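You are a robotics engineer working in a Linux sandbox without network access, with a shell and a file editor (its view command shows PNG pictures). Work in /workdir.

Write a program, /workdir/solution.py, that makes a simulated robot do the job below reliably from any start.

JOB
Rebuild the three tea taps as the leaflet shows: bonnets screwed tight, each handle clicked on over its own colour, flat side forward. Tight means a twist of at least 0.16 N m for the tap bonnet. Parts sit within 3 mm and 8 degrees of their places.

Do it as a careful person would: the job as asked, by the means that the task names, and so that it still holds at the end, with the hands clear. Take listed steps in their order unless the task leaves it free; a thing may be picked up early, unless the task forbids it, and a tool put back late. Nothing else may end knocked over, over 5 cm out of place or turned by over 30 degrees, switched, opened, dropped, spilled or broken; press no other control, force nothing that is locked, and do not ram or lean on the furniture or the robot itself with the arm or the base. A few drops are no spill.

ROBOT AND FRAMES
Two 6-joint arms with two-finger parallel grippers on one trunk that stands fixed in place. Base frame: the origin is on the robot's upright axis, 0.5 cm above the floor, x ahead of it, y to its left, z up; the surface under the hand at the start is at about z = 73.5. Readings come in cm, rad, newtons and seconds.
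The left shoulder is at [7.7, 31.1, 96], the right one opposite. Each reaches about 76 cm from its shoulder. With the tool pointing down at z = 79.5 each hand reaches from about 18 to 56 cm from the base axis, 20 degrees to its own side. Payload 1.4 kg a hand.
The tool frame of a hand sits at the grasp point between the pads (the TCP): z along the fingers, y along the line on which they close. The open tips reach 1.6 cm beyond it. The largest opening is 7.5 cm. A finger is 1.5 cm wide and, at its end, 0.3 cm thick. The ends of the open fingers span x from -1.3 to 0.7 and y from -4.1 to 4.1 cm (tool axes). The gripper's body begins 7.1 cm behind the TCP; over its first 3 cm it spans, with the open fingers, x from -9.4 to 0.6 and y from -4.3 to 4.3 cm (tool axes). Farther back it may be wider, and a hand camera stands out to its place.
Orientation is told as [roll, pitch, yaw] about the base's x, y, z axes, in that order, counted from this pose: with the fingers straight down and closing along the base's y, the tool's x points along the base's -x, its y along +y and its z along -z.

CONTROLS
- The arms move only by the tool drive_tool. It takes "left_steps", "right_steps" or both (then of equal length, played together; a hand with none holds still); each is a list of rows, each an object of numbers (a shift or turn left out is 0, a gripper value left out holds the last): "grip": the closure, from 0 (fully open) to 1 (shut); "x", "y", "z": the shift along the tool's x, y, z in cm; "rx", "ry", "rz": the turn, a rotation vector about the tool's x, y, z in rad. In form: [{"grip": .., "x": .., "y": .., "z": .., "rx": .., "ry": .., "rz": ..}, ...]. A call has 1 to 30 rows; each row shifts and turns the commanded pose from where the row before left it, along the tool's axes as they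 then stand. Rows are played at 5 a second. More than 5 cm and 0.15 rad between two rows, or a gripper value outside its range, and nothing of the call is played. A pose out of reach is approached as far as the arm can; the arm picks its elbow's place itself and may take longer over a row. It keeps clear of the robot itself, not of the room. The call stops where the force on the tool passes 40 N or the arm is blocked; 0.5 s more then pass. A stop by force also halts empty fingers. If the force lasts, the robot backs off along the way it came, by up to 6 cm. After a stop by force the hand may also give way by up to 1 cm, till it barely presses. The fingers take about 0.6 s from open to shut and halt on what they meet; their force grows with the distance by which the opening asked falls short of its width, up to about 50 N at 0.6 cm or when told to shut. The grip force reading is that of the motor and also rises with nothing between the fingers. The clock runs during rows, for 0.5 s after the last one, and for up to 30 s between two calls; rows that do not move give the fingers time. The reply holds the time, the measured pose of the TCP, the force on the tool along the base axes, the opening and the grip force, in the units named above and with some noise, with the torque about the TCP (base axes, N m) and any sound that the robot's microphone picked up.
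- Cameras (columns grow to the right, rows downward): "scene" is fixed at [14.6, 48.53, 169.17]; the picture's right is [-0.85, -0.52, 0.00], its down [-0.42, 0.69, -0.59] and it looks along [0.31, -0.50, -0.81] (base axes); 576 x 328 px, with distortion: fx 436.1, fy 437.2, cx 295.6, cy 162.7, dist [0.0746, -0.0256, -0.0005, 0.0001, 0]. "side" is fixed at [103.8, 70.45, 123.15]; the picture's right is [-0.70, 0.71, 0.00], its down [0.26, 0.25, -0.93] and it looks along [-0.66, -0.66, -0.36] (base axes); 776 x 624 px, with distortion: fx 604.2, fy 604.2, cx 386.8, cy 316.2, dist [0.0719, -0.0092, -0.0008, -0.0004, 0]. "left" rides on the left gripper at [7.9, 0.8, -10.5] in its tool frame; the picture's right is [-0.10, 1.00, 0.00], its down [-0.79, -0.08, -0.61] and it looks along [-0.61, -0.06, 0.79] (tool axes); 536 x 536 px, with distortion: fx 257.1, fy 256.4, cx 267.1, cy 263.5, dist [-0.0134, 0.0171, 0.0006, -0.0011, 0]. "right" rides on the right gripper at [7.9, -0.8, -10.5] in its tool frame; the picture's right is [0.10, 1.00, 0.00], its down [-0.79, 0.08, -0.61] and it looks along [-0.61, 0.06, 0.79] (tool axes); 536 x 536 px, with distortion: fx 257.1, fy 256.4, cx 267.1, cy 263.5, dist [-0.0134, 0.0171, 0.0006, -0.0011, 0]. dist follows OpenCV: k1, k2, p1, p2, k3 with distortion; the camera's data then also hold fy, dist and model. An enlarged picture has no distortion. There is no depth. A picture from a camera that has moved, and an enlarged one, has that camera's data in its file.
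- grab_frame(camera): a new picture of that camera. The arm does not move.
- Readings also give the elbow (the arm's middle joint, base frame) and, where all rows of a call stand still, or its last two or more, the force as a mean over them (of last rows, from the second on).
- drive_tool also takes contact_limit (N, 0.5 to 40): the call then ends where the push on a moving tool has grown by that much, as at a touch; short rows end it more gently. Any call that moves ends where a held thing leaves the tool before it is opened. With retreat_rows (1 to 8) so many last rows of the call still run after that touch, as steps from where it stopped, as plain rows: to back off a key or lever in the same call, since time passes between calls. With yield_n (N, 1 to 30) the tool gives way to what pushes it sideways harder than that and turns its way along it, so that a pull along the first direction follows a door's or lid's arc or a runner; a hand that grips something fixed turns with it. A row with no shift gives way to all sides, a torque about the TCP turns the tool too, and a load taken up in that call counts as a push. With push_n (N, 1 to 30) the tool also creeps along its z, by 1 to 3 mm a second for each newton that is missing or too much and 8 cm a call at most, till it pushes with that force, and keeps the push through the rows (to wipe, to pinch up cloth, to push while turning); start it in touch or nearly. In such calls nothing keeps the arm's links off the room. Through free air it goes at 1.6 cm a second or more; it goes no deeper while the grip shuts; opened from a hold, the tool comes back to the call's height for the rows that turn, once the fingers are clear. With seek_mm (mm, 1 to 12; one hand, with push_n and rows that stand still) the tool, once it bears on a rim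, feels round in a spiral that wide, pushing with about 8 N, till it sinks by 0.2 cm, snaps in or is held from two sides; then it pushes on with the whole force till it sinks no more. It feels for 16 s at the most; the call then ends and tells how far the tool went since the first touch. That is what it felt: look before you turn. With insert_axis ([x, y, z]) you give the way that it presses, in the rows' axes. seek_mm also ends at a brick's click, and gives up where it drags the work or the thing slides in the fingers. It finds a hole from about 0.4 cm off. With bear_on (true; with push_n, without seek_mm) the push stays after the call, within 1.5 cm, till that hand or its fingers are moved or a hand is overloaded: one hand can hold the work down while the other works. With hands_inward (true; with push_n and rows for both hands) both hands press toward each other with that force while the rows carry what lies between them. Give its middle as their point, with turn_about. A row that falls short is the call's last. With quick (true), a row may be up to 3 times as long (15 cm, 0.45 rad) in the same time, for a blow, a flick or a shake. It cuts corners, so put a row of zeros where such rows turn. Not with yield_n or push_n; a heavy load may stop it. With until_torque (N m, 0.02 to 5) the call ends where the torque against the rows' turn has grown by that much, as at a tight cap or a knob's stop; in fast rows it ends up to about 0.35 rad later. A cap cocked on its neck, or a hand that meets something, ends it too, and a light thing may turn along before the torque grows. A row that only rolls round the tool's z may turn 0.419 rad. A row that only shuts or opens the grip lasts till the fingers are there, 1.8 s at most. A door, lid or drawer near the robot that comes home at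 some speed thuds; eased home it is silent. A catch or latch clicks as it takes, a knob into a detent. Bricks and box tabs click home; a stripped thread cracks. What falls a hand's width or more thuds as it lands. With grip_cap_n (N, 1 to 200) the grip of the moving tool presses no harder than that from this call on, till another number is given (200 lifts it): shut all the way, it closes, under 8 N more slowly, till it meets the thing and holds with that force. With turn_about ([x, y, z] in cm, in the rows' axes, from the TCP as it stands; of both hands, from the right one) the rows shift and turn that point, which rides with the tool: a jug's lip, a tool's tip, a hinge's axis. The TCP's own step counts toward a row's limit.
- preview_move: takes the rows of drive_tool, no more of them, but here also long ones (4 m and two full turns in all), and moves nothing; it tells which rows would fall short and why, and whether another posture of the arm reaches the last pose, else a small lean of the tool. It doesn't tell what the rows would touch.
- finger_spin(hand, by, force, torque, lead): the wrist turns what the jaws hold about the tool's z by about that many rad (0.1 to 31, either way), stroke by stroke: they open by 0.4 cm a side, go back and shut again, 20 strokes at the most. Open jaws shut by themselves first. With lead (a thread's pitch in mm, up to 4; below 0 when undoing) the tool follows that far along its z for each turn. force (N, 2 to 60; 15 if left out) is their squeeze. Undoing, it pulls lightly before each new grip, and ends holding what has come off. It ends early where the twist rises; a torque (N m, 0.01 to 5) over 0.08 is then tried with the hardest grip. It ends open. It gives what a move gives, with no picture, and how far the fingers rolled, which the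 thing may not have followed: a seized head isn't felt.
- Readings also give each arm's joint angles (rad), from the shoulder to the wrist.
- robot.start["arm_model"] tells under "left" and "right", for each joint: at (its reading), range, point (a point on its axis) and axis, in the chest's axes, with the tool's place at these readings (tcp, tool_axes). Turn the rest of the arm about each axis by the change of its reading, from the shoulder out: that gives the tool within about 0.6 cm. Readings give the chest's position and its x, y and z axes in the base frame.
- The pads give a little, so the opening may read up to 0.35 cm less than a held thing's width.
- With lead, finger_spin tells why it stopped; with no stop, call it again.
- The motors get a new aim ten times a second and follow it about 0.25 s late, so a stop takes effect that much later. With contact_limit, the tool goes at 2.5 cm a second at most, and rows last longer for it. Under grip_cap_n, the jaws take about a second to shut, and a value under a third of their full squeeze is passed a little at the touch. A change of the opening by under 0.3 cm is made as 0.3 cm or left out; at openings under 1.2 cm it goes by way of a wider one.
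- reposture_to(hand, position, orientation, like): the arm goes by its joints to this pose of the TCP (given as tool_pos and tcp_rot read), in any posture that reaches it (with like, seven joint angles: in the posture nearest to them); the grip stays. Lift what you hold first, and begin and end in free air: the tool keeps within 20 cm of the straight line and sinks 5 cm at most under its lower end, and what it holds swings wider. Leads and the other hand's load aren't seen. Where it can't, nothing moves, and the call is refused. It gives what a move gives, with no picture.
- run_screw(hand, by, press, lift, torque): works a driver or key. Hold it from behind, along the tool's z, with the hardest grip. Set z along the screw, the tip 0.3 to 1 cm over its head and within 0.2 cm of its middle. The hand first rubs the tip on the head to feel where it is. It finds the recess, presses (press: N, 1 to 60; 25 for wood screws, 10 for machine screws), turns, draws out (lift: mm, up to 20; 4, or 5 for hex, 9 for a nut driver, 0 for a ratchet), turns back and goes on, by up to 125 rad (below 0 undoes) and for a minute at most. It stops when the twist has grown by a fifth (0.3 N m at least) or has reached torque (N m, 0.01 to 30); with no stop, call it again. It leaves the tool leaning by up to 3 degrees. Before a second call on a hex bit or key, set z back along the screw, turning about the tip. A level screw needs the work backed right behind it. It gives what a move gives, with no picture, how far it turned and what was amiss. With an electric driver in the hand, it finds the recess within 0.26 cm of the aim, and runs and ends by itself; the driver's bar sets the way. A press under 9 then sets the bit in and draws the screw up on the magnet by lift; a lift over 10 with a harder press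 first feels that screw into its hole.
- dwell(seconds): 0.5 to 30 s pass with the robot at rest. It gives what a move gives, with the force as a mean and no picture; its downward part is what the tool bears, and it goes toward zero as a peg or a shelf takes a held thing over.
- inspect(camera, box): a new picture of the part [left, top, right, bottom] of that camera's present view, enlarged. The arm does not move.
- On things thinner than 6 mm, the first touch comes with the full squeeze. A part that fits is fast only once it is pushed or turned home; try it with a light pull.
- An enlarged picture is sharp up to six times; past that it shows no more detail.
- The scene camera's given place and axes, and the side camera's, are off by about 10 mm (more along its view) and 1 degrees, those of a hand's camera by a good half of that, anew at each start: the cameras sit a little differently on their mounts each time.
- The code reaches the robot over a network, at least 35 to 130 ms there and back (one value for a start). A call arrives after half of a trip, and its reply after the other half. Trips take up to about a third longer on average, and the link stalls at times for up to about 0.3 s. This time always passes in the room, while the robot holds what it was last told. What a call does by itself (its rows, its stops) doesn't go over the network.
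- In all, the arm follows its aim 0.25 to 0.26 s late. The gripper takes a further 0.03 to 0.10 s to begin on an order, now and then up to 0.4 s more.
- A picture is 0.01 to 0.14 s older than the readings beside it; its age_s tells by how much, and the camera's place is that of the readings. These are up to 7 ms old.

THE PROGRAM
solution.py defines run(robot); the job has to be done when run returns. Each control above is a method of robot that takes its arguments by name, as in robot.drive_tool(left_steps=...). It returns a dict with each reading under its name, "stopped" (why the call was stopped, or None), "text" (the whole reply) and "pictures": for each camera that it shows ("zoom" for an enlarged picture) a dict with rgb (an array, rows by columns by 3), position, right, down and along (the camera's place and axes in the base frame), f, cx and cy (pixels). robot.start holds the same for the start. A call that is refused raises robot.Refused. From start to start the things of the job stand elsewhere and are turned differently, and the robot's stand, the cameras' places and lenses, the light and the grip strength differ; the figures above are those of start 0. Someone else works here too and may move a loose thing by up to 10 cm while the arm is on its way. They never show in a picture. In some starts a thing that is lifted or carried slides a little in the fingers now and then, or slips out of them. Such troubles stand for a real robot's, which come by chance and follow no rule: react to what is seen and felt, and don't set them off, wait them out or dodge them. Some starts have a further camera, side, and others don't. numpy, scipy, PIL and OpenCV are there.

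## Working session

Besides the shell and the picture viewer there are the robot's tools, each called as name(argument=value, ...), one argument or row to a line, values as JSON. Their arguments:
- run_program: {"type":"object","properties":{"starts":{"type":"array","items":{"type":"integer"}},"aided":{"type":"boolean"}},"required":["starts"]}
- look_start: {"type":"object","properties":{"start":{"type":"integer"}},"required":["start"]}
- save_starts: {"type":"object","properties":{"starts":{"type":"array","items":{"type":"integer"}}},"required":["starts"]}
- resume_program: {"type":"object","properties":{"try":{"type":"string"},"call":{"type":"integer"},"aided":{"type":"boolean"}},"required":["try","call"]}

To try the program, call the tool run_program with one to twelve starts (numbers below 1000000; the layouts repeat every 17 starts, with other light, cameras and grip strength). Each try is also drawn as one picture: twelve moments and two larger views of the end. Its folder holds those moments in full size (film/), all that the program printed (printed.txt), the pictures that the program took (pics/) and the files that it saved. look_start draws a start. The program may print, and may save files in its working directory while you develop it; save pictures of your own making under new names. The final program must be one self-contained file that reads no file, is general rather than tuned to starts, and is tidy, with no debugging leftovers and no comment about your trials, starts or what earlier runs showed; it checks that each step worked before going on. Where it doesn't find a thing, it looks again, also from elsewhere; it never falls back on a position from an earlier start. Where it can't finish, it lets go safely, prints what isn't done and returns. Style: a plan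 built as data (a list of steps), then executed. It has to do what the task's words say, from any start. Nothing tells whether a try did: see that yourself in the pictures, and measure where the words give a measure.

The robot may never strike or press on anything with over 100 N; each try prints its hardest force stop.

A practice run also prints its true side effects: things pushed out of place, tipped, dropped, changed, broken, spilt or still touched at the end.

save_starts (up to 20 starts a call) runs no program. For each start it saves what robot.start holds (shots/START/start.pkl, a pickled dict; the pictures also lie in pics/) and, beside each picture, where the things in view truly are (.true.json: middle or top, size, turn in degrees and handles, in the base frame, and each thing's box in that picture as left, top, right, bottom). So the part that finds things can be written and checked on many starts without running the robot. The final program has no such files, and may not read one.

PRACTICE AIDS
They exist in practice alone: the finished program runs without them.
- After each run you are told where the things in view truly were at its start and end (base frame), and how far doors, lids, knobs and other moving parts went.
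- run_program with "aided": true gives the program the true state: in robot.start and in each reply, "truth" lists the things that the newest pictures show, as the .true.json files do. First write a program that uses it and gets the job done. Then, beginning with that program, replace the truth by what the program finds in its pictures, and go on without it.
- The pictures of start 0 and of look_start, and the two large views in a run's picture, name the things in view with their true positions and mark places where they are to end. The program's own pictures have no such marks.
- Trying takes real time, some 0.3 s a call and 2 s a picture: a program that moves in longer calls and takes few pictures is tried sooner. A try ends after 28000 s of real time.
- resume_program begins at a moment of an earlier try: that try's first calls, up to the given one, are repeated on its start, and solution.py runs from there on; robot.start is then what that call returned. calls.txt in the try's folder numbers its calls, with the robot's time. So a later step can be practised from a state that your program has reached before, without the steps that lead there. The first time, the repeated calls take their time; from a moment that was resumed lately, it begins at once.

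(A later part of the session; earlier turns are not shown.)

```bash
cd /workdir && cat dev/m5_arm.py dev/m6_hand.py
```

```text
from m4_vision import *  #dev

# ---------------------------------------------------------------- moving an arm

JOINTS = [0, 1, 3, 4, 5, 6]
FRICTION_LAG = np.array([3, 15, 7, 7, 5, 4]) * 1e-3
BACKLASH = np.array([2.7, 0, 0, 0, 1, 0]) * 1e-3
STIFFNESS = np.array([80, 80, 80, 10, 10, 10]) * 100.0
LEAST_ROOM = np.array([0.05, 0.05, 0.2, 0.06, 0.15, 0.06])
EASY_ROOM = np.array([0.3, 0.3, 1.15, 0.3, 0.6, 0.3])
TURNING_COST = np.array([0.3, 0, 0, 0, 0.2, 0.08])


def tool_rotation(yaw, tilt):
    """Fingers down, then tilted so that they point outward along yaw; they close level."""
    return turn(UP * yaw) @ turn((0, -tilt, 0)) @ TOOL_DOWN


class Chain:
    """An arm's kinematics. Joint angles and poses may come in stacks."""

    def __init__(self, start, side):
        model = start["arm_model"][side]
        chest = pose(start["chest position"], Rotation.from_matrix(np.transpose(start["chest axes"])).as_matrix())
        self.home, self.range = np.array(model["at"])[JOINTS], np.array(model["range"])[JOINTS].T
        self.ahead = self.home * (0, 1, 1, 1, 1, 0)
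        self.points = carry(chest, model["point"])[JOINTS]
        self.axes = unit(np.array(model["axis"])[JOINTS]) @ chest[:3, :3].T
        self.tool = chest @ pose(model["tcp"], Rotation.from_matrix(np.transpose(model["tool_axes"])).as_matrix())

    def forward(self, angles):
        """The tool's pose and the Jacobian."""
        moved, points, axes = np.broadcast_to(np.eye(4), angles.shape[:-1] + (4, 4)), [], []
        for point, axis, angle in zip(self.points, self.axes, np.moveaxis(angles - self.home, -1, 0)):
            points.append(moved[..., :3, :3] @ point + moved[..., :3, 3])
            axes.append(moved[..., :3, :3] @ axis)
            screw = np.zeros((4, 4))
            screw[:3, :3], screw[:3, 3] = np.cross(np.eye(3), axis), np.cross(point, axis)
            angle = angle[..., None, None]
            moved = moved @ (np.eye(4) + np.sin(angle) * screw + (1 - np.cos(angle)) * (screw @ screw))
        tool, points, axes = moved @ self.tool, np.stack(points, -1), np.stack(axes, -1)
        return tool, np.concatenate([np.cross(axes, tool[..., :3, 3:] - points, axis=-2), axes], -2)

    def solve(self, goals, seed=None):
        """Joint angles for poses, and how far (cm) they miss."""
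        seed = self.ahead if seed is None else seed
        angles, weight = np.broadcast_to(seed, goals.shape[:-2] + (6,)), np.repeat([1.0, 20.0], 3)
        for _ in range(30):
            tool, jacobian = self.forward(angles)
            swing = turn_vector(goals[..., :3, :3] @ np.swapaxes(tool[..., :3, :3], -1, -2))
            error = np.concatenate([(goals - tool)[..., :3, 3], swing], -1) * weight
            if abs(error).max() < 1e-3:
                break
            pull = np.swapaxes(jacobian, -1, -2) * weight
            step = np.linalg.solve(pull @ np.swapaxes(pull, -1, -2) + 0.5 * np.eye(6), pull @ error[..., None])[..., 0]
            angles = np.clip(angles + step / np.maximum(1, abs(step).max(-1, keepdims=True) / 0.3),
                             self.range[0] + (0, 0, 0.1, 0, 0, 0), self.range[1])
        return angles, norm(error, axis=-1)

    def strain(self, goals):
        """How near poses bring the joints to their ends and the elbow to stretching; inf out of reach."""
        angles, miss = self.solve(goals)
        room = np.minimum(angles - self.range[0], self.range[1] - angles)
        reached = (miss < 0.05) & (room > LEAST_ROOM).all(-1)
        strain = np.maximum(1 - room / EASY_ROOM, 0) ** 2 + TURNING_COST * (angles - self.ahead) ** 2
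        return np.where(reached, strain.sum(-1), np.inf)


class Arm:
    """Moves an arm whose joints lag and sag, and whose hand is turned against its readings by skew."""

    def __init__(self, robot, side):
        self.robot, self.side, self.chain = robot, side, Chain(robot.start, side)
        self.skew, self.sag, self.angles = np.eye(4), np.zeros(6), self.chain.home
        self.take(robot.start)
        self.aim = self.read

    def take(self, reply):
        own = {key.split("_", 1)[1]: value for key, value in reply.items() if key.startswith(self.side + "_")}
        self.read = pose(own["tool_pos"], Rotation.from_euler("xyz", own["tcp_rot"]).as_matrix() @ TOOL_DOWN)
        motors = self.chain.solve(self.read, np.array(own["joint angles"])[JOINTS])[0]
        self.angles = np.clip(self.angles, motors - BACKLASH, motors + BACKLASH)
        self.posture = self.chain.forward(self.angles)[0]
        self.force, self.torque = np.array(own["ft_force"]), np.array(own["ft_torque"])
        self.opening, self.stopped = own["grip_width"], reply.get("stopped")
        note_move(self, reply)  #dev

    @property
    def tool(self):
        return self.posture @ self.skew

    def play(self, aims, opening=None, **options):
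        """Leads the commanded pose through the aims."""
        rows = []
        for aim in aims:
            twist = to_twist(inv(self.aim) @ aim)
            count = int(max(norm(twist[:3]) / 4.9, norm(twist[3:]) / 0.145)) + 1
            for k in range(count):
                row = np.r_[turn(-twist[3:] * k / count) @ twist[:3], twist[3:]] / count
                rows.append(dict(zip(("x", "y", "z", "rx", "ry", "rz"), row.tolist())))
            self.aim = aim
        if opening is not None:
            rows[0]["grip"] = float(np.clip(1 - opening / FULL_OPENING, 0, 1))
        for first in range(0, len(rows), 30):
            self.take(self.robot.drive_tool(**{self.side + "_steps": rows[first:first + 30]}, **options))
            if self.stopped:
                self.aim = self.read
                break

    def follow(self, poses, push=0.0, learn=0.0, **options):
        """Takes the tool through poses, ahead by what friction holds back and by what it takes to push down
        (N). The share learn of the miss that remains is put down to sag."""
        before, trend, aims = self.angles, 0, []
        for angles in self.chain.solve(np.array(poses) @ inv(self.skew))[0]:
            trend = np.clip(trend + (angles - before) / 0.0025, -2, 2)
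            load = -push * self.chain.forward(angles)[1][2] / STIFFNESS
            aims.append(self.chain.forward(angles + (FRICTION_LAG + BACKLASH) * np.tanh(trend) + self.sag + load)[0])
            before = angles
        self.play(aims, **options)
        if not self.stopped:
            self.sag = np.clip(self.sag + learn * np.clip(before - self.angles, -0.01, 0.01), -0.02, 0.02)

    def relax(self):
        self.follow([self.tool])

    def grip(self, opening, squeeze=15):
        """Moves the fingers and waits till they rest."""
        self.play([self.aim], opening, grip_cap_n=squeeze)
        for _ in range(6):
            before = self.opening
            if abs(before - opening) < 0.15:
                break
            self.take(self.robot.dwell(seconds=0.5))
            if abs(self.opening - before) < 0.03:
                break

    def line(self, start, goal, step):
        shift, swing = (goal - start)[:3, 3], turn_vector(goal[:3, :3] @ start[:3, :3].T)
        count = int(max(norm(shift) / step, norm(swing) / 0.12)) + 1
        return [pose(start[:3, 3] + share * shift, turn(share * swing) @ start[:3, :3])
                for share in np.arange(1, count + 1) / count]

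    def arc(self, start, goal):
        """The way between two poses on which all joints turn evenly."""
        first, last = self.chain.solve(np.array([start, goal]) @ inv(self.skew))[0]
        count = int(norm((last - first) / (0.06, 0.07, 0.08, 0.12, 0.12, 0.13))) + 2
        return list(self.chain.forward(np.linspace(first, last, count)[1:])[0] @ self.skew)

    def go(self, goal, step=3.0, **options):
        self.follow(self.line(self.tool, goal, step), **options)

    def misses(self, goal, point):
        """How far (cm) this point of the tool frame is from where goal puts it; height and turn count less."""
        shift = carry(goal, point) - carry(self.tool, point)
        return max(norm(shift * (1, 1, 0.5)), 4 * norm(to_twist(inv(goal) @ self.tool)[3:]))

    def settle(self, goal, point, within):
        for _ in range(5):
            if self.misses(goal, point) < within:
                break
            self.go(goal, step=1.0, learn=0.2)
from m5_arm import *  #dev

# ---------------------------------------------------------------- an arm with its camera

PAD = np.array([-0.1, 0.0, 1.25])
ALONG_FINGERS = np.array([np.sin(23 * DEG), 0, np.cos(23 * DEG)])
TABLE_HEIGHT = 73.5
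HOME_AREA = list(itertools.product((0, 27), (-53, 53)))


class Trouble(Exception):
    """A step did not work."""


class SeeingArm(Arm):
    """Readings are off by more than the parts allow, so each arm keeps the places of the stand and the
    boards as its own camera last showed them, and looks again after every longer move."""

    def __init__(self, robot, side, parts):
        self.parts, self.places, self.seen_from = parts, {}, {}
        super().__init__(robot, side)
        self.outward = 1 if side == "left" else -1
        self.wide = View(robot.start["pictures"][side])
        self.mount = inv(self.read) @ self.wide.stated

    @property
    def camera(self):
        return self.tool @ self.mount

    @property
    def held(self):
        return next((part for part in self.parts if part.on == self.side), None)

    def frame(self, name):
        return self.tool if name == self.side else self.places[name]

    def where(self, part):
        return self.frame(part.on) @ part.at

    def nearest(self, point):
        """The stand or board that is nearest to a point."""
        return min(self.places, key=lambda name: distance_to(placed(FIXTURE_SHAPES[name], self.places[name]), point[None], 99.0))

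    def landmark(self, name):
        """The stand or a board with the parts that are steady on it."""
        return FIXTURE_SHAPES[name] + [solid for part in self.parts if part.on == name and part.steady
                                       for solid in placed(part.shape, part.at)]

    def things(self, but=None):
        """All on the table but a part or a landmark."""
        shapes = [placed(FIXTURE_SHAPES[name], at) for name, at in self.places.items() if name != but]
        shapes += [placed(part.shape, self.where(part)) for part in self.parts
                   if part.on in self.places and part is not but and not (part.on == but and part.steady)]
        return sum(shapes, [])

    def sight(self, view, but=None):
        load = placed(self.held.shape, self.held.at) if self.held not in (None, but) else []
        return Sight(view, self.camera, self.things(but) + placed(hand_shape(round(self.opening, 1)) + load, self.tool))

    def picture(self, points=None):
        """The whole view, or an enlargement that holds these points."""
        low, high = np.zeros(2), self.wide.size
        if points is not None:
            pixels = self.wide.project(carry(inv(self.camera), points))
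            half = np.clip(np.ptp(pixels, axis=0).max() / 2 + 22, 60, high.min() / 2)
            middle = np.clip((pixels.min(0) + pixels.max(0)) / 2, half, high - half)
            low, high = middle - half, middle + half
        reply = self.robot.inspect(camera=self.side, box=[int(edge) for edge in (*low, *high)])
        note_pic(self, reply, mount=self.mount, places=dict(self.places), zoom=points is not None, parts=[(p.name, p.on, p.at, p.colour) for p in self.parts], fits=[])  #dev
        return View(reply["pictures"]["zoom"])

    def calibrate(self):
        """Finds how the camera sits on the hand from where it shows the fingers."""
        doubt = spread((0.35, 0.35, 0.7), 0.4 * DEG, self.mount)
        fit = locate(hand_shape(self.opening), np.eye(4), doubt, Sight(self.picture(), self.mount, ()), 36)
        say('mount', self.side, to_twist(fit.pose) * [1, 1, 1, 57, 57, 57], fit.support)  #dev
        if fit.support > 0.55:
            self.mount = inv(fit.pose) @ self.mount
        return fit.support > 0.55

    def anchor(self, name, at):
        """What stands on the table is level: any lean that it seems to have is the hand's."""
        level = about(self.tool[:3, 3], align(at[:3, 2], UP))
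        self.skew = inv(self.posture) @ level @ self.tool
        self.places[name], self.seen_from[name] = level @ at, self.tool

    def find(self, name, view):
        """Searches a picture for the stand or a board."""
        sight = self.sight(view, name)
        if name == "stand":
            guesses = match_pattern(sight, stand_pattern(), TABLE_HEIGHT + 1, np.arange(-60, 61, 5) * DEG)
        else:
            spots = match_pattern(sight, board_pattern(), TABLE_HEIGHT + 1, np.arange(-45, 45, 5) * DEG)
            guesses = [spot @ flat_pose(0, 0, 0, k * np.pi / 2) for spot in spots for k in range(4)]
        fits = []
        for guess in (raised(guess, -1) for guess in guesses):
            doubt = spread(1.0, (0, 0, 0.1)) + spread(0.5, 3 * DEG, inv(guess) @ self.tool)
            fits.append(locate(self.landmark(name), guess, doubt, sight, 10))
        fit = max(fits, key=lambda fit: fit.support * min(fit.count, 150))
        note_fit(name, fit)  #dev
        say('find', len(LOG) - 1, self.side, name, np.array([f.support for f in fits]), fit.count)  #dev
        found = fit.support > 0.5 and fit.count > 100
        if found:
            self.anchor(name, fit.pose)
        return found

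    def look(self, name):
        """Measures the place of the stand or a board afresh."""
        guess, gone = self.places[name], to_twist(inv(self.seen_from.get(name, np.eye(4))) @ self.tool)
        far = min(norm(gone[:3]) + 15 * norm(gone[3:]), 25)
        doubt = spread(0.15 + 0.04 * far, (0.3 + 0.07 * far) * DEG, inv(guess) @ self.tool)
        fit = locate(self.landmark(name), guess, doubt, self.sight(self.picture(), name), 8 + far)
        note_fit(name, fit)  #dev
        say('   look', len(LOG) - 1, name, fit.support, fit.count, 'shift', carry(fit.pose @ inv(guess), self.tool[:3, 3]) - self.tool[:3, 3], to_twist(inv(guess) @ fit.pose)[3:] / DEG)  #dev
        seen = fit.support > 0.4 and fit.count > 60
        if seen:
            self.anchor(name, fit.pose)
        return seen

    def examine(self, part, doubt, others=()):
        """Fits a part to an enlarged picture; doubt is a covariance in the part's frame. Unless the fit is
        a good one, the other poses are tried as well."""
        frame, shape, fits = self.frame(part.on), part.shape, []
        if part is self.held and part.name == "plug":
            shape = placed(shape, inv(part.at) @ np.diag([1, min(self.opening + 0.13, 2.3) / 2.3, 1, 1]) @ part.at)
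        sight = self.sight(self.picture(corners_of(placed(shape, self.where(part)))), part)
        reach = 0.65 * sight.view.f / norm((self.where(part) - self.camera)[:3, 3])
        for at in (part.at, *others):
            fit = locate(shape, frame @ at, doubt, sight, reach)
            fits.append(fit._replace(support=(fit.support - 0.03 * bool(fits)) * min(fit.count / 50, 1)))
            if fits[0].support > 1.5 * part.kind.support:
                break
        fit = max(fits, key=lambda fit: fit.support)
        note_fit(self.parts.index(part), fit); guess = self.where(part)  #dev
        say('   examine', len(LOG) - 1, part.name, part.on, fit.support, fit.count, 'moved', carry(fit.pose, part.middle) - carry(guess, part.middle), turn_vector((fit.pose @ inv(guess))[:3, :3]) / DEG, 'alt', [f is fit for f in fits].index(True), true_near(part, fit.pose))  #dev
        if fit.support > part.kind.support:
            part.at = inv(frame) @ fit.pose
        return fit.support > part.kind.support

    def colours(self, points):
        """The colours that the camera shows at these points; zero where it does not show them."""
        view = self.picture(points)
        pixels = view.project(carry(inv(self.camera), points))[None].astype(np.float32)
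        shown = view.shows(pixels[0]) & ~hidden(placed(hand_shape(self.opening), self.tool), points, self.camera[:3, 3], 0.2)
        return chroma(cv2.remap(cv2.medianBlur(view.smooth, 5), pixels, None, cv2.INTER_LINEAR))[0] * shown[:, None]

    def outline(self, opening):
        """Points all over the fingers, the gripper's body and the camera."""
        points = [carry(self.mount, list(itertools.product((-2, 0, 2), (-2, 0, 2), (-3, 0.5))))]
        for solid, _ in hand_shape(round(opening, 1)):
            for corners in (block.points for block in getattr(solid, "solids", [solid])):
                points += [(a + b) / 2 for a, b in itertools.combinations_with_replacement(corners, 2)]
        return np.unique(np.vstack(points).round(1), axis=0)

    def clearance(self, poses, points, but=None):
        """For each pose of the tool, how far these points of it surely stay from the table and the things."""
        places = np.vstack([carry(p, points) for p in poses])
        table = self.places[self.nearest(poses[0][:3, 3])][2, 3]
        gaps = np.minimum(distance_to(self.things(but), places), places[:, 2] - table)
        return (gaps.reshape(len(poses), -1) - 0.05 * norm((points - PAD) * (1, 0, 1), axis=1)).min(1)

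    def overhang(self, poses):
        """For each pose of the tool, how far the hand stands out from the area between the robot and the things
        of the job. Anything may stand beyond that area."""
        sides = ConvexHull(np.vstack([corners_of(self.things())[:, :2], HOME_AREA])).equations
        bulk = np.vstack([corners_of(hand_shape(0)[:2]), self.mount[:3, 3] * 1.2])
        places = poses[:, :2, :3] @ bulk.T + poses[:, :2, 3:]
        return (sides[:, :2] @ places + sides[:, 2:]).max((1, 2)).clip(0)

    def costs(self, part, ats, grips):
        """How awkward it is to come down to a part at these poses in these grips (stacks that broadcast); inf where
        it can't be done."""
        poses = ats @ grips
        flat, gapes = poses.reshape(-1, 4, 4), np.broadcast_to(part.gape(grips), poses.shape[:-2]).ravel()
        costs = 0.5 * (1 + flat[:, 2, :3] @ ALONG_FINGERS) + 3 * flat[:, 2, 1] ** 2 + (self.overhang(flat) / 3.3) ** 4
        costs[(flat[:, 2, 2] > -0.25) | (abs(flat[:, 2, 1]) > 0.5) | (costs > 4)] = np.inf
        for height, weight in ((0, 1.0), (2.5, 0.2), (5.5, 0.2)):
            if (live := np.isfinite(costs)).any():
                costs[live] += weight * self.chain.strain(raised(flat[live], height) @ inv(self.skew))
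            for gape in np.unique(gapes[np.isfinite(costs)]):
                live = np.isfinite(costs) & (gapes == gape)
                gap = self.clearance(raised(flat[live], height + 0.3), self.outline(gape), part)
                costs[live] += weight * np.where(gap > 0.1, np.maximum(0.8 - gap, 0) ** 2, np.inf)
        return costs.reshape(poses.shape[:-2])

    def travel(self, goal, opening=None):
        """Up, across and down, as high as it takes to stay clear of things."""
        load = corners_of(placed(self.held.shape, self.held.at) if self.held else [])[::3]
        points, ends = np.vstack([self.outline(max(self.opening, opening or 0)), load]), (self.tool, goal)
        for height in min(end[2, 3] for end in ends) + np.arange(0, 24, 1.5):
            tops = [raised(end, max(height - end[2, 3], 0)) for end in ends]
            across = self.arc(*tops)
            if not self.places or self.clearance([tops[0], *across], points).min() > 1.6:
                break
        self.follow(self.line(self.tool, tops[0], 2) + across + self.line(tops[1], goal, 2), learn=0.3, opening=opening)
        if self.stopped:
            raise Trouble("the arm was stopped on its way")

    def stand_at(self, x, y, z, yaw, tilt, opening=None):
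        """Goes to a pose given for the left arm, or to its mirror image."""
        self.travel(pose((x, y * self.outward, z), tool_rotation(yaw * self.outward * DEG, tilt * DEG)), opening)
```

```bash
cd /workdir && cat dev/m7_work.py dev/m8_stray.py
```

```text
from m6_hand import *  #dev

# ---------------------------------------------------------------- handling parts

TILTS = np.arange(-177, 180, 5) * DEG
SPINS = np.arange(-180, 180, 10) * DEG
FEELING = ((0, 0), (0, 0), (0.13, 0), (-0.13, 0), (0, 0.13), (0, -0.13), (0.26, 0), (-0.26, 0))
STROKE = 90 * DEG
TIGHT_READING = 0.34
LIGHT_PUSH, HARDEST_PUSH = 4, 30


@functools.cache
def grips_on(kind):
    """Poses of the tool in a part's frame, in a table. Its rows: by the part's sides at each tilt, then by its
    ends. Its columns: turned about the part's axis."""
    holds = [(kind.hold if abs(tilt) < 135 * DEG else kind.size[2] / 2, tool_rotation(0, tilt)) for tilt in TILTS]
    holds += [(min(kind.size[2] / 2, 0.7 * kind.hold), turn((side * np.pi / 2, 0, 0))) for side in (1, -1)]
    return np.array([[flat_pose(0, 0, z, spin) @ pose(-rotation @ PAD, rotation) for spin in SPINS]
                     for z, rotation in holds])


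def in_tap(tap, z, yaw=0.0):
    return flat_pose(0, TAPS[tap], z, yaw)


def cheapest(costs):
    return np.unravel_index(costs.argmin(), costs.shape)


class Hand(SeeingArm):
    """Takes, fits, screws and presses parts."""

    def take(self, reply):
        super().take(reply)
        for sound in re.findall("snap|pop", str(reply.get("heard"))) if self.held else ():
            self.held.fast = sound == "snap" and self.held.name == "handle"

    def play(self, aims, opening=None, **options):
        super().play(aims, opening, **options)
        if self.held and opening is None:
            if self.stopped:
                self.take(self.robot.dwell(seconds=1))
            if self.opening < 0.7 * self.held.width(inv(self.held.at)) - 0.15:
                self.lose(self.held, "slipped out of the fingers")

    def lose(self, part, how):
        part.on, part.at, part.tap = None, inv(self.places["stand"]) @ self.where(part), None
        raise Trouble(f"the {part.name} {how}")

    def grip_costs(self, part, at):
        """How awkward each grip is on a part at this pose. A handle is taken by its flats, edges or ends."""
        grips = grips_on(part.kind)
        usable = abs(grips[..., :3, 1]).max(-1) > (0.999 if part.name == "handle" else 0)
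        costs = np.full(usable.shape, np.inf)
        if not self.held:
            costs[usable] = self.costs(part, at, grips[usable])
        return costs

    def rise_under(self, part, tap):
        """How far a stem's seat is raised by a plug that stands proud in the tap."""
        return sum(plug.rise for plug in self.parts if (part.name, plug.name, plug.tap) == ("stem", "plug", tap) and plug.proud)

    def tap_costs(self, part, tap, grips):
        """A table, by grip and the part's yaw, of how awkward it is to put a part in a tap."""
        height = part.kind.lowered + self.rise_under(part, tap) + 0.3 * (part is self.held)
        seats = self.places["stand"] @ [in_tap(tap, height, yaw) for yaw in SPINS]
        askew = 0.5 * wrap(SPINS, np.pi) ** 2 if part.name == "handle" else 0
        return self.costs(part, seats, grips[..., None, :, :]) + askew

    def must_see(self, name):
        """Looks at the stand or a board; if need be from farther back, and then returns."""
        if not self.look(name):
            here = inv(self.places[name]) @ self.tool
            self.travel(pose(self.tool[:3, 3] + (-9, 0, 4), tool_rotation(wrap(yaw_of(self.tool)) / 2, 15 * DEG)))
            if not (self.look(name) or self.find(name, self.picture())):
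                raise Trouble(f"the {name} is not in sight")
            self.travel(self.places[name] @ here)

    def servo(self, name, goal, point=PAD, within=0.1):
        """Takes the tool to a pose given in the frame of the stand or a board, and checks by looking."""
        for _ in range(3):
            self.settle(self.places[name] @ goal, point, within)
            self.look(name)
            say('   servo miss', carry(self.places[name] @ goal, point) - carry(self.tool, point))  #dev
            if self.misses(self.places[name] @ goal, point) < 1.4 * within:
                break

    def lower(self, goal, force):
        """Sinks to goal in short steps, pushing harder while it sticks, up to force (N). Gives the last push."""
        push = 0
        for _ in range(45):
            left = (self.tool - goal)[2, 3]
            if left < 0.08 or push > force:
                break
            self.follow([raised(goal, max(left - 0.3, 0))], push=push)
            say('      lower', len(LOG) - 1, push, carry(self.tool, PAD) - carry(goal, PAD), self.force, self.opening)  #dev
            push = push + 2 if left - (self.tool - goal)[2, 3] < 0.1 else max(push - 1, 0)
        return push

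    def bear(self, goal, push):
        """Pushes down with this force, at the height where the tool is, over goal."""
        self.follow([raised(goal, (self.tool - goal)[2, 3])], push=push)
        say('      push', len(LOG) - 1, push, carry(self.tool, PAD) - carry(goal, PAD), self.force, self.opening)  #dev

    def see_resting(self, part):
        """Measures a part that lies loose, or in its tap, where it may have sunk or tipped."""
        if not part.tap:
            doubt = ((0.5, 0.5, 0.3), 0.08) if part.stray else ((0.15, 0.15, 0.03), (0.005, 0.005, 0.05))
            nearby = [pose(turn(UP * way)[0]) @ part.at for way in SPINS[::6]]
            return self.examine(part, spread(*doubt, pose(part.middle, part.at[:3, :3].T)), nearby * part.stray)
        sunk = [in_tap(part.tap, z, yaw_of(part.at)) for z in np.arange(part.kind.seat, part.kind.entered + 0.5, 0.55)]
        tipped = [in_tap(part.tap, min(part.kind.entered, 9.3) + lean / 2) @ pose(rotation=turn(lean * turn(UP * way)[0]))
                  for lean in (0.2, 0.45, 0.8) for way in SPINS[::4] if part.name != "handle"]
        return self.examine(part, spread((0.05, 0.05, 0.3), (0.03, 0.03, 0.15)), sunk + tipped)

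    def see_tap(self, tap):
        """Measures the parts that show in a tap."""
        inside = [part for part in self.parts if part.tap == tap]
        self.look("stand")
        for part in inside[-2:]:
            if part.name == "stem" or part is inside[-1] and not part.steady:
                if not self.see_resting(part) and not self.held:
                    self.lose(part, f"did not stay in the {tap} tap")
                say('   NOW', part.at[:3, 3] - (0, TAPS[tap], 0), int(lean_of(part.at) / DEG), int(yaw_of(part.at) / DEG))  #dev

    def see_held(self):
        """Measures the held part, which may have swung or slid between the pads."""
        part = self.held
        doubt = spread(0.05, (0.015, 0.06, 0.015), inv(part.at) @ pose(PAD)) * (1 + 8 * part.stray) + spread((0, 0, 0.2), 0)
        swung = [about(PAD, turn((0, swing, 0))) @ part.at for swing in (-0.44, -0.22, 0.22, 0.44)]
        return self.examine(part, doubt, [*swung, inv(self.tool) @ raised(self.where(part), -0.7)])

    def come_over(self, part, grip):
        """Brings the open fingers to just above a part and measures where it is."""
        top = corners_of(placed(part.shape, part.at))[:, 2].max() - carry(part.at @ grip, PAD)[2] + 0.8
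        for _ in range(2):
            self.travel(raised(self.where(part) @ grip, top + 3), part.gape(grip))
            (self.look if part.stray else self.must_see)(part.on)
            if self.misses(raised(self.where(part) @ grip, top + 3), PAD) < 2.5:
                break
        self.servo(part.on, raised(part.at @ grip, top + 0.7), within=0.2)
        if not self.see_resting(part):
            self.lose(part, "is not where it was")

    def close_on(self, part, grip):
        """Brings the fingers down round a part and shuts them."""
        self.settle(raised(self.where(part) @ grip, (self.tool - self.where(part) @ grip)[2, 3]), PAD, 0.35)
        self.go(raised(self.where(part) @ grip, 0.1), step=0.6, learn=0.3)
        if part.stray:
            self.settle(self.where(part) @ grip, PAD, 0.14)
        else:
            self.servo(part.on, part.at @ grip)
        self.relax()
        self.grip(0, part.kind.squeeze)
        say('   closed', len(LOG) - 1, self.opening, carry(self.tool, PAD) - carry(self.where(part) @ grip, PAD))  #dev
        if abs(self.opening - part.width(grip)) > 0.45:
            self.grip(part.gape(grip))
            raise Trouble(f"the fingers missed the {part.name}")

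    def take_hold(self, part, grip):
        self.come_over(part, grip)
        self.close_on(part, grip)
        part.on, part.at = self.side, inv(self.tool) @ self.where(part)
        part.at[1, 3] -= carry(part.at @ grip, PAD)[1]

    def pick(self, part, grip):
        self.take_hold(part, grip)
        part.tap, part.fast = None, False
        self.go(raised(self.tool, 3), step=0.5)

    def let_go(self, ground, tap=None):
        """Opens the fingers and lifts them clear of the part."""
        part = self.held
        at = inv(self.places[ground]) @ self.where(part)
        self.grip(part.gape(inv(part.at)))
        part.on, part.at, part.tap, part.stray = ground, at, tap, not tap
        self.go(raised(self.tool, 3.5), step=0.7, learn=0.3)

    def leave_in(self, tap):
        self.look("stand")
        self.let_go("stand", tap)
        self.see_tap(tap)

    def insert(self, tap):
        """Lowers the held part lightly into a tap or over its stem, feeling round if it does not go.
        Gives the tool's pose in the stand's frame at which the part would be seated."""
        part, kind, rise = self.held, self.held.kind, self.rise_under(self.held, tap)
        yaw = SPINS[self.tap_costs(part, tap, inv(part.at)).argmin()]

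        def goal(z):
            return in_tap(tap, z + rise, yaw) @ inv(part.at)

        self.travel(self.places["stand"] @ goal(kind.clear + 3))
        self.must_see("stand")
        self.see_held()
        if np.isinf(self.costs(part, self.places["stand"] @ in_tap(tap, kind.entered + rise, yaw), inv(part.at)[None])):
            raise Trouble(f"the {part.name} has turned in the fingers")
        for ahead, aside in FEELING:
            nudge = pose(turn(UP * yaw_of(goal(0))) @ (ahead, aside, 0))
            self.servo("stand", nudge @ goal(kind.clear + 0.45), part.at[:3, 3])
            self.see_held()
            self.settle(self.places["stand"] @ nudge @ goal(kind.clear + 0.35), part.at[:3, 3], 0.13)
            self.lower(self.places["stand"] @ nudge @ goal(kind.lowered), LIGHT_PUSH)
            left = (self.tool - self.places["stand"] @ goal(kind.entered))[2, 3]
            say('   LOWERED', ahead, aside, left + kind.entered + rise)  #dev
            if left < 0:
                return goal(kind.seat - rise)
            self.go(self.places["stand"] @ nudge @ goal(kind.clear + 0.45), step=0.5)
        self.go(raised(self.tool, 2.5), step=0.5)
        self.see_tap(tap)
        raise Trouble(f"the {part.name} does not go into the {tap} tap")

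    def ease_down(self, goal):
        """Sets the held spring square on the stem's flange: if it falls or rocks there, it may jump off."""
        self.look("stand")
        part, goal = self.held, self.places["stand"] @ goal
        for slack in np.linspace(1, 1.8, 16):
            self.go(raised(goal, 0.4))
            self.go(goal, learn=0.25)
            say('      ease', carry(self.tool, PAD) - carry(goal, PAD), lean_of(self.where(part)) / DEG)  #dev
            miss = norm((self.where(part) - goal @ part.at)[:3, 3])
            if miss < 0.12 * slack and lean_of(self.where(part)) < 0.45 * slack * DEG:
                break
        self.see_held()
        if lean_of(self.where(part)) > 4.5 * DEG:
            raise Trouble("the spring has turned in the fingers")

    def press_home(self, plug):
        """Pushes a plug down with the held stem, at last somewhat harder than that took, and notes how far it went."""
        goal = self.insert(plug.tap)
        goal = self.places["stand"] @ goal
        push = self.lower(goal, HARDEST_PUSH)
        for more in (4, 7, 9):
            self.bear(goal, min(push + more, HARDEST_PUSH))
        self.bear(goal, 3)
        self.look("stand")
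        lowest = inv(self.places["stand"]) @ self.tool
        self.go(raised(self.tool, 5), step=0.5)
        self.see_held()
        plug.at = in_tap(plug.tap, (lowest @ self.held.at)[2, 3] - plug.kind.size[2])
        say('   PRESSED', plug.at[2, 3])  #dev

    def screw_stroke(self, part, readings):
        """Turns the gripped bonnet clockwise, in short steps once the torque rises. Adds to the readings of the
        torque (N m) about its axis and tells whether it has come tight."""
        axis, first, turned = carry(self.places["stand"], (0, TAPS[part.tap], 0)), self.tool, 0.0
        while turned < STROKE - 0.01:
            angles = turned + np.linspace(0, min((5 if max(readings[-3:]) > 0.15 else 15) * DEG, STROKE - turned), 4)[1:]
            start, turned = raised(first, (self.tool - first)[2, 3]), angles[-1]
            poses = [about(axis, turn(-UP * angle)) @ start for angle in angles]
            self.follow(poses, push=3)
            readings.append((self.torque + np.cross(self.tool[:3, 3] - axis, self.force) / 100)[2])
            say('      tw', len(LOG) - 1, turned / DEG, 'lag', wrap(yaw_of(self.tool) - yaw_of(poses[-1])) / DEG, 'tz', readings[-1], carry(self.tool, PAD) - carry(poses[-1], PAD), self.force, self.opening)  #dev
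            if readings[-2] > TIGHT_READING - 0.1 and readings[-1] > TIGHT_READING:
                return True
            if self.stopped or self.misses(poses[-1], PAD) > 0.7:
                break
        return False

    def screw(self, part, grip):
        """Screws a bonnet down, stroke by stroke. Tells whether it has come tight."""
        readings = [0.0]
        self.come_over(part, grip)
        for _ in range(14):
            part.at = in_tap(part.tap, part.at[2, 3])
            say('   STROKE', part.at[2, 3])  #dev
            self.close_on(part, grip)
            first = self.tool
            tight = self.screw_stroke(part, readings)
            self.relax()
            self.grip(part.gape(grip) + 0.4)
            if tight:
                break
            back = np.linspace(wrap(yaw_of(self.tool) - yaw_of(first)), 0, 14)
            self.follow([self.where(part) @ flat_pose(0, 0, 0.2, angle) @ grip for angle in back])
            self.examine(part, spread((0.05, 0.05, 0.3), 0.03))
        self.go(raised(self.tool, 3.5), step=0.7)
        return tight

    def click_on(self, part, grip):
        """Turns a handle on its stem till its flat side is forward, and presses till it clicks."""
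        self.take_hold(part, grip)
        for _ in range(4):
            self.look("stand")
            self.see_held()
            at = inv(self.places["stand"]) @ self.where(part)
            askew = wrap(yaw_of(at), np.pi)
            goal = self.places["stand"] @ in_tap(part.tap, at[2, 3], yaw_of(at) - askew) @ inv(part.at)
            say('   askew', askew / DEG, lean_of(at) / DEG, at[:3, 3])  #dev
            if abs(askew) < 2 * DEG and lean_of(at) < 2 * DEG:
                break
            left = np.linspace(askew, 0, 2 + int(abs(askew) / (4 * DEG)))[1:]
            self.follow([about((goal @ part.at)[:3, 3], turn(UP * angle)) @ goal for angle in left], push=1)
        for push in range(6, HARDEST_PUSH + 1, 2):
            if part.fast or (goal - self.tool)[2, 3] > 0.9:
                break
            self.bear(goal, push)
        self.bear(goal, 3)
        self.relax()
        self.leave_in(part.tap)

    def back_off(self):
        """Frees the hand after a step that did not work."""
        self.relax()
        if not self.held:
            self.grip(min(self.opening + 1, FULL_OPENING))
        self.go(raised(self.tool, np.clip(TABLE_HEIGHT + 24 - self.tool[2, 3], 0, 5)), step=0.7)

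    def park(self):
        if self.tool[0, 3] > 28 or self.tool[1, 3] * self.outward < 35 or self.tool[2, 3] < 94:
            self.stand_at(26, 38, 97, 0, 10)
from m7_work import *  #dev

# ---------------------------------------------------------------- parts that were moved or have fallen

TILE = 12.0
FREE_SPOTS = ((31, 20), (27, 13), (24, 24))
# A part may be let go some steps of tilt off the way it is to lie.
TIPS = np.array([-6, -4, -2, 0, 2, 4, 6])
REGRIP_COST, TIP_COST = 2.0, 0.3


def square(step, count):
    """Offsets on a level square grid, the nearest first."""
    line = step * (np.arange(count) - (count - 1) / 2)
    return np.array(sorted(itertools.product(line, line, [0]), key=norm))


class Retriever(Hand):
    """A hand that finds stray parts and lays them down anew till it can take them the right way up."""

    def on_ground(self, spots):
        """The spots, sunk to the table, a board or the stand's plate."""
        heights = np.zeros(len(spots))
        for name, at in self.places.items():
            slab, local = FIXTURE_SHAPES[name][0][0].corners(), carry(inv(at), spots)
            heights[((local > slab.min(0)) & (local < slab.max(0)))[:, :2].all(1)] = slab[:, 2].max()
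        return np.c_[spots[:, :2], heights + self.places[self.nearest(spots[0])][2, 3]]

    def peer_at(self, spot, aside):
        """Holds the camera high over the near side of the table, with the spot between the open fingers."""
        x, y = np.clip(spot[0] - 4, 26, 42), np.clip(spot[1] * self.outward + aside, -4, 30)
        yaw = np.clip(np.arctan2(spot[1] * self.outward - y, spot[0] - x + 8) / DEG, -50, 50)
        self.stand_at(x, y, TABLE_HEIGHT + 21, yaw, np.clip(spot[0] - 55, 0, 15), FULL_OPENING)
        self.look(self.nearest(spot))

    def scan(self, part, spot):
        """Searches a tile of the table round a spot for a lost part. Gives the best fit."""
        cells = [self.on_ground(spot + cell + square(TILE / 51, 17)) for cell in square(TILE / 3, 3)]
        radius = ball_round(part.shape[0][0])[1]
        sight = self.sight(self.picture(spot + square(TILE + radius, 2)))
        lying = [rest for rest in part.rests(SPINS[::2]) if abs(rest[2, 2]) < 0.9]
        standing = part.rests([0]) + [flat_pose(0, 0, 0, yaw) for yaw in SPINS[:18:3 if part.name == "handle" else 18]]
        slack = 0.11 * radius * sight.view.f / norm(spot - self.camera[:3, 3])
        guesses = sweep(part.shape, lying + standing, cells, sight, slack)
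        gaps = distance_to(self.things(), np.array([carry(guess, part.middle) for guess in guesses]).reshape(-1, 3))
        fits = [Fit(None, None, 0.0, 0)]
        for guess in [guess for guess, gap in zip(guesses, gaps) if gap > 0.3][:20]:
            doubt = spread((0.4, 0.4, 0.15), (0.07, 0.07, 0.15), pose(part.middle, guess[:3, :3].T))
            fit = refine(part.shape, guess, doubt, [sight], spacing=3)
            whole = len(edges_of(placed(part.shape, fit.pose), self.camera[:3, 3], 3 / sight.view.f))
            fits.append(fit._replace(support=fit.support * min(fit.count / whole + 0.3, 1)))
        best = max(fits, key=lambda fit: fit.support); LOG[-1].update(scan=(self.parts.index(part), spot))  #dev
        if best.count: note_fit(self.parts.index(part), best); say('   SCAN', len(LOG) - 1, best.support, int(lean_of(best.pose) / DEG), true_near(part, best.pose).split(' d ')[-1])  #dev
        return max(fits, key=lambda fit: fit.support)

    def confirm(self, part, at, tap=None):
        """Checks by an enlarged picture whether a lost part is at this pose, and notes it there if so."""
        last, part.on = part.at, self.nearest(at[:3, 3])
        part.at, part.tap, part.stray = inv(self.places[part.on]) @ at, tap, not tap
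        if not self.see_resting(part):
            part.on, part.at, part.tap = None, last, None
        return bool(part.on)

    def putting_costs(self, part, taps, grips):
        """For each grip, how awkward it is to bring the part in it to the worst of these taps."""
        return 1.5 * np.max([self.tap_costs(part, tap, grips).min(-1) for tap in taps], axis=0)

    def detours(self, part, taps):
        """The poses in which the part can be laid on a free spot of the table, and the cost of getting it to
        the taps from each of them and from each row of grips."""
        spots = self.on_ground(np.array([(x, y * self.outward, TABLE_HEIGHT) for x, y in FREE_SPOTS]))
        rests = pose(spots[distance_to(self.things(part), spots, 6.0).argmax()]) @ np.array(part.rests(SPINS[::3]))
        grips = grips_on(part.kind)[:, ::9]
        laying = self.costs(part, rests[:, None, None], grips)
        from_grips = self.putting_costs(part, taps, grips[:, :2])
        laying = np.minimum(laying[..., :2], laying[..., 2:])
        if part.name != "handle":
            laying[:] = laying.min(-1, keepdims=True)
        tipping = laying.copy()
        tipping[:, :len(TILTS)] = np.min([np.roll(laying[:, :len(TILTS)], k, 1) + TIP_COST * abs(k) for k in TIPS], axis=0)
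        for _ in range(4):
            from_rests = (laying + from_grips).min((1, 2))
            from_grips = np.minimum(from_grips, REGRIP_COST + (tipping + from_rests[:, None, None]).min(0))
        return rests, from_rests, np.tile(from_grips.repeat(9, axis=1), 2)

    def lay_down(self, taps):
        """Lays the held part on the table, in the way that is best for getting it to the taps."""
        part = self.held
        self.see_held()
        rests, onward, _ = self.detours(part, taps)
        rests = rests[:, None] @ [flat_pose(0, 0, 0, spin) for spin in SPINS[::18 if part.name == "handle" else 1]]
        grips = inv(part.at) @ [about(PAD, turn((0, k * np.ptp(TILTS[:2]), 0))) for k in TIPS]
        costs = self.costs(part, raised(rests, 0.3)[:, :, None], grips)
        costs += np.minimum(onward, 99)[:, None, None] + TIP_COST * abs(TIPS)
        *rest, grip = cheapest(costs)
        say('   LAY', costs.min(), int(lean_of(rests[*rest]) / DEG), TIPS[grip])  #dev
        if np.isfinite(costs.min()):
            goal = rests[tuple(rest)] @ grips[grip]
        else:
            goal = pose(carry(rests[0, 0], part.middle) + UP * 1.5, tool_rotation(0, 0))
        lowest = corners_of(placed(part.shape, goal @ part.at))[:, 2].min() - self.on_ground(goal[None, :3, 3])[0, 2]
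        self.travel(raised(goal, 1.5 - lowest))
        self.lower(raised(goal, -0.8 - lowest), LIGHT_PUSH)
        self.go(raised(self.tool, 0.05))
        self.let_go(self.nearest(goal[:3, 3]))
        if not self.see_resting(part):
            self.lose(part, "did not stay where it was laid")
```

```bash
cd /workdir && cat dev/m9_job.py dev/build.py
```

```text
from m8_stray import *  #dev

# ---------------------------------------------------------------- the job

Step = namedtuple("Step", "action part tap")
PLAN = [
    Step("survey", None, None),
    *(Step("fit", "plug", tap) for tap in reversed(TAPS)),
    *(Step("seat", "plug", tap) for tap in TAPS),
    *(Step("fit", "stem", tap) for tap in reversed(TAPS)),
    *(Step("fit", "spring", tap) for tap in reversed(TAPS)),
    *(Step(action, "bonnet", tap) for tap in TAPS for action in ("fit", "tighten")),
    *(Step(action, "handle", tap) for tap in TAPS for action in ("fit", "click")),
]
ATTEMPTS = 6
# Searching: tiles along a side, how far (cm) the camera stands aside, and how good a fit has to be.
SWEEPS = ((3, 0, 1.3), (3, 14, 1.3), (7, -12, 1.2))
CALIBRATION_POSES = ((32, 25, 96, 0, -5), (34, 30, 92, 0, -15), (30, 20, 94, -20, -10))
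SURVEY_POSES = ((34, 18, 98, 0, 25), (38, 26, 100, 0, 20), (36, 8, 100, -10, 20), (42, 20, 96, 0, 20), (30, 30, 102, 0, 15))


class Job:
    def __init__(self, robot):
        self.robot = robot
        self.parts = [Part(name, kind.board, pose((kind.column, y, BOARD_TOP[kind.board])))
                      for name, kind in KINDS.items() for y in BOARD_ROWS]
        self.hands = [Retriever(robot, side, self.parts) for side in ("left", "right")]

    def use(self, hand):
        for other in self.hands:
            if other is not hand:
                other.park()
        return hand

    def easiest(self, parts, costs_of, limit=np.inf):
        """The hand, part and grip with the least cost, or None if that is not under the limit."""
        costs, hand, part = min(((costs_of(hand, part), hand, part) for hand in self.hands for part in parts),
                                key=lambda option: option[0].min())
        say('   EASIEST', hand.side, self.parts.index(part), cheapest(costs)[0] * 5 - 177, cheapest(costs)[1] * 10 - 180, costs.min())  #dev
        if costs.min() < limit:
            return self.use(hand), part, grips_on(part.kind)[cheapest(costs)]

    def part_in(self, name, tap):
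        return next((part for part in self.parts if (part.name, part.tap) == (name, tap)), None)

    def survey(self, *_):
        """Finds the cameras' mounts, the stand, the boards and the handles' colours."""
        for hand, board in zip(self.hands, BOARD_TOP):
            for spot in CALIBRATION_POSES:
                hand.stand_at(*spot, FULL_OPENING)
                if hand.calibrate():
                    break
            else:
                raise Trouble(f"the {hand.side} camera does not show its fingers")
            missing = [board, "stand"]
            for spot in SURVEY_POSES:
                self.use(hand).stand_at(*spot, 0)
                view = hand.picture()
                missing = [name for name in missing if not hand.find(name, view)]
                if not missing:
                    break
            else:
                raise Trouble(f"the {missing[0]} is not found")
        for hand, other in itertools.permutations(self.hands):
            for name, at in list(other.places.items()):
                hand.places.setdefault(name, hand.places["stand"] @ inv(other.places["stand"]) @ at)
        if not any(self.read_colours(self.hands[1], spot) for spot in SURVEY_POSES):
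            raise Trouble("the handles' colours can't be told")

    def read_colours(self, hand, spot):
        """Tells the handles apart by the colours that they show from this spot, if these leave no doubt."""
        hand.stand_at(*spot, FULL_OPENING)
        hand.look("peg board")
        handles = [part for part in self.parts if part.name == "handle"]
        spots = [(0, y, z) for y in (-0.7, 0, 0.7) for z in np.linspace(1, 6, 8)]
        seen = hand.colours(np.vstack([carry(hand.where(part), spots) for part in handles]))
        seen = unit(seen.reshape(len(handles), -1, 3).sum(1))
        match, order = max(((seen * unit([TINTS[c] for c in order])).sum(), order) for order in itertools.permutations(TAPS))
        say('colours', order, match, seen.ravel())  #dev
        for part, colour in zip(handles, order):
            part.colour = colour if match > 0.85 * len(handles) else "any"
        return handles[0].colour != "any"

    def search(self, part, tap):
        """Looks for a lost part in the tap, then on the table ever farther round where it was last, and then
        again from other places. Tells whether it is found."""
        def hand_over(place, aside):
            free = [hand for hand in self.hands if not hand.held]
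            hand = self.use(max(free, key=lambda hand: hand.outward * carry(hand.places["stand"], place)[1]))
            hand.peer_at(carry(hand.places["stand"], place), aside)
            return hand

        def in_the_tap():
            if self.part_in(part.name, tap):
                return False
            hand = hand_over((0, TAPS[tap], 0), 0)
            return hand.confirm(part, hand.places["stand"] @ in_tap(tap, part.kind.seat, yaw_of(part.at)), tap)

        def on_the_table(count, aside, strictness):
            for place in carry(part.at, part.middle) * (1, 1, 0) + square(TILE, count):
                x, y, _ = carry(self.hands[0].places["stand"], place)
                if 16 < x < 76 and abs(y) < 58:
                    hand = hand_over(place, aside)
                    fit = hand.scan(part, carry(hand.places["stand"], place))
                    if fit.support > strictness * part.kind.support and hand.confirm(part, fit.pose):
                        return True
            return False

        say('   SEARCH', part.name, part.at[:3, 3])  #dev
        return in_the_tap() or any(on_the_table(*sweep) for sweep in SWEEPS)

    def spares(self, name, tap):
        """The part of this kind that is in the tap, or else those that could go there. Lost ones are sought first."""
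        for part in self.parts:
            if not part.on and not part.missing:
                part.missing = not self.search(part, tap)
        found = [part for part in self.parts if part.name == name and part.on and part.colour in ("any", tap)]
        spares = [part for part in found if part.tap == tap] or [part for part in found if not part.tap]
        if not spares:
            raise Trouble(f"no {name} for the {tap} tap is to be found")
        return spares

    def fetch(self, name, tap, taps):
        """Gets a part for a tap into a hand, in a grip that is good for all these taps. Gives that hand."""
        for _ in range(5):
            spares = self.spares(name, tap)
            hand = next((hand for hand in self.hands if hand.held in spares), None) or self.take_up(spares, taps)
            if np.isfinite(hand.putting_costs(hand.held, taps, inv(hand.held.at))):
                return self.use(hand)
            self.use(hand).lay_down(taps)
        raise Trouble(f"the {name} can't be taken the right way up")

    def take_up(self, spares, taps):
        """Picks the part that is easiest to bring to the taps, straight or else by way of the table."""
        sample, grips = spares[0], grips_on(spares[0].kind)[:, :18:9]
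        ways = ((lambda hand: np.tile(hand.putting_costs(sample, taps, grips).repeat(9, axis=1), 2), REGRIP_COST),
                (lambda hand: hand.detours(sample, taps)[2], np.inf))
        for costs_of, limit in ways:
            onward = {hand: costs_of(hand) for hand in self.hands}
            if choice := self.easiest(spares, lambda hand, part: hand.grip_costs(part, hand.where(part)) + onward[hand], limit):
                hand, part, grip = choice
                hand.pick(part, grip)
                return hand
        raise Trouble(f"no hand can take the {sample.name}")

    def fit(self, name, tap):
        """Brings a part to its tap, or sets the one that is askew in it in afresh."""
        part = self.part_in(name, tap)
        if part and part.sits:
            return
        hand = self.fetch(name, tap, [tap])
        part, seated = hand.held, hand.insert(tap)
        if name == "spring":
            hand.ease_down(seated)
            self.part_in("stem", tap).kind = KINDS["stem"]._replace(hold=3.0)
        else:
            hand.relax()
        hand.leave_in(tap)
        if not part.sits:
            raise Trouble(f"the {name} is askew in the {tap} tap")

    def seat(self, name, tap):
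        """Pushes a plug down to the bottom of its tap, with a stem."""
        part = self.part_in(name, tap)
        if not part.fast:
            self.fetch("stem", tap, TAPS).press_home(part)
            part.fast = not part.proud
        if not part.fast:
            raise Trouble(f"the plug sticks in the {tap} tap")

    def reach(self, part, costs_of):
        """The hand and grip that are best for working on a part in its tap."""
        if choice := self.easiest([part], costs_of):
            return choice[::2]
        raise Trouble(f"no hand reaches the {part.name} of the {part.tap} tap")

    def tighten(self, name, tap):
        def stroke_costs(hand, part):
            costs = hand.grip_costs(part, hand.where(part))
            return np.max([np.roll(costs, k, axis=1) for k in range(round(STROKE / np.ptp(SPINS[:2])) + 1)], axis=0)

        part = self.part_in(name, tap)
        if not part.fast:
            part.at = in_tap(tap, part.at[2, 3])
            hand, grip = self.reach(part, stroke_costs)
            tight = hand.screw(part, grip)
            hand.see_tap(tap)
            part.fast = tight and not part.proud
            say('   TIGHT', tight)  #dev
        if not part.fast:
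            raise Trouble(f"the bonnet of the {tap} tap is not tight")
        part.at = in_tap(tap, part.kind.seat)

    def click(self, name, tap):
        def turning_costs(hand, part):
            straight = hand.where(part) @ flat_pose(0, 0, 0, -wrap(yaw_of(part.at), np.pi))
            return hand.grip_costs(part, hand.where(part)) + hand.grip_costs(part, straight)

        def done():
            return part.fast and abs(wrap(yaw_of(part.at), np.pi)) < 5 * DEG

        part = self.part_in(name, tap)
        if not done():
            hand, grip = self.reach(part, turning_costs)
            hand.click_on(part, grip)
        if not done():
            raise Trouble(f"the {tap} handle is not clicked on straight")

    def carry_out(self, step):
        """Tries a step a few times, after making good what has come undone at its tap. Tells whether it worked."""
        steps = [other for other in PLAN[:PLAN.index(step) + 1] if other.tap == step.tap]
        for attempt in range(ATTEMPTS):
            note_step(self, step, attempt)  #dev
            try:
                for hand in self.hands if attempt else ():
                    hand.back_off()
                for other in steps:
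                    getattr(self, other.action)(other.part, other.tap)
                return True
            except (Trouble, self.robot.Refused) as trouble:
                problem = trouble
                say('TROUBLE', len(LOG) - 1, problem)  #dev
        print("Giving up on a step:", problem)
        self.clear_hands()
        return False

    def clear_hands(self):
        """Lays down what the hands hold and takes them away from the work."""
        for hand in self.hands * 2:
            with contextlib.suppress(Trouble, self.robot.Refused):
                hand.back_off()
                if hand.held:
                    self.use(hand).lay_down(TAPS)
                hand.park()


def run(robot):
    job, undone = Job(robot), []
    for step in PLAN:
        if dev_skip(job, step): continue  #dev
        if any(failed.tap in (None, step.tap) for failed in undone) or not job.carry_out(step):
            undone.append(step)
    job.clear_hands()
    for step in undone:
        print("Not done:", *filter(None, (step.action, step.tap, step.part)))
"""python3 dev/build.py [final | dev | experiment.py] [RUN CALL]: joins the modules into solution.py (with RUN CALL: for resume_program)"""
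import sys,glob,re,pickle,base64
D='/workdir/dev/';mode=sys.argv[1] if len(sys.argv)>1 else 'dev'
out=[]
for f in sorted(glob.glob(D+'m[0-9]*.py')):
    L=[l for l in open(f).read().split('\n') if not re.match(r'from m\d\w* import \*',l)]
    if mode=='final': L=[l for l in L if not l.endswith('#dev')]
    out.append('\n'.join(L).strip('\n'))
    if mode!='final' and f.endswith('m1_geom.py'): out.append(open(D+'devlog.py').read())
if mode not in('final','dev'): out.append(open(D+mode).read())
if len(sys.argv)>2:
    s=pickle.load(open(f'/workdir/runs/{sys.argv[2]}/snaps.pkl','rb'))[int(sys.argv[3])]
    out.append('import base64\nRESUME=_pk.loads(base64.b64decode(%r))'%base64.b64encode(s))
if mode!='final': out.append('''_run=run
class _Proxy:
    def __init__(s,r,start): s._r=r;s.start=start
    def __getattr__(s,k): return getattr(s._r,k)
def run(robot):
    import traceback
    if RESUME:
        st=RESUME[3]
        for p in st['pictures'].values(): p['rgb']=np.zeros(p['rgb'],np.uint8)
        robot=_Proxy(robot,st)
    try: _run(robot)
    except (Exception,Budget): say(traceback.format_exc());print(traceback.format_exc()[-600:])
    finally: save_log()''')
open('/workdir/solution.py','w').write('\n\n\n'.join(out)+'\n')
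compile(open('/workdir/solution.py').read(),'solution.py','exec')
```

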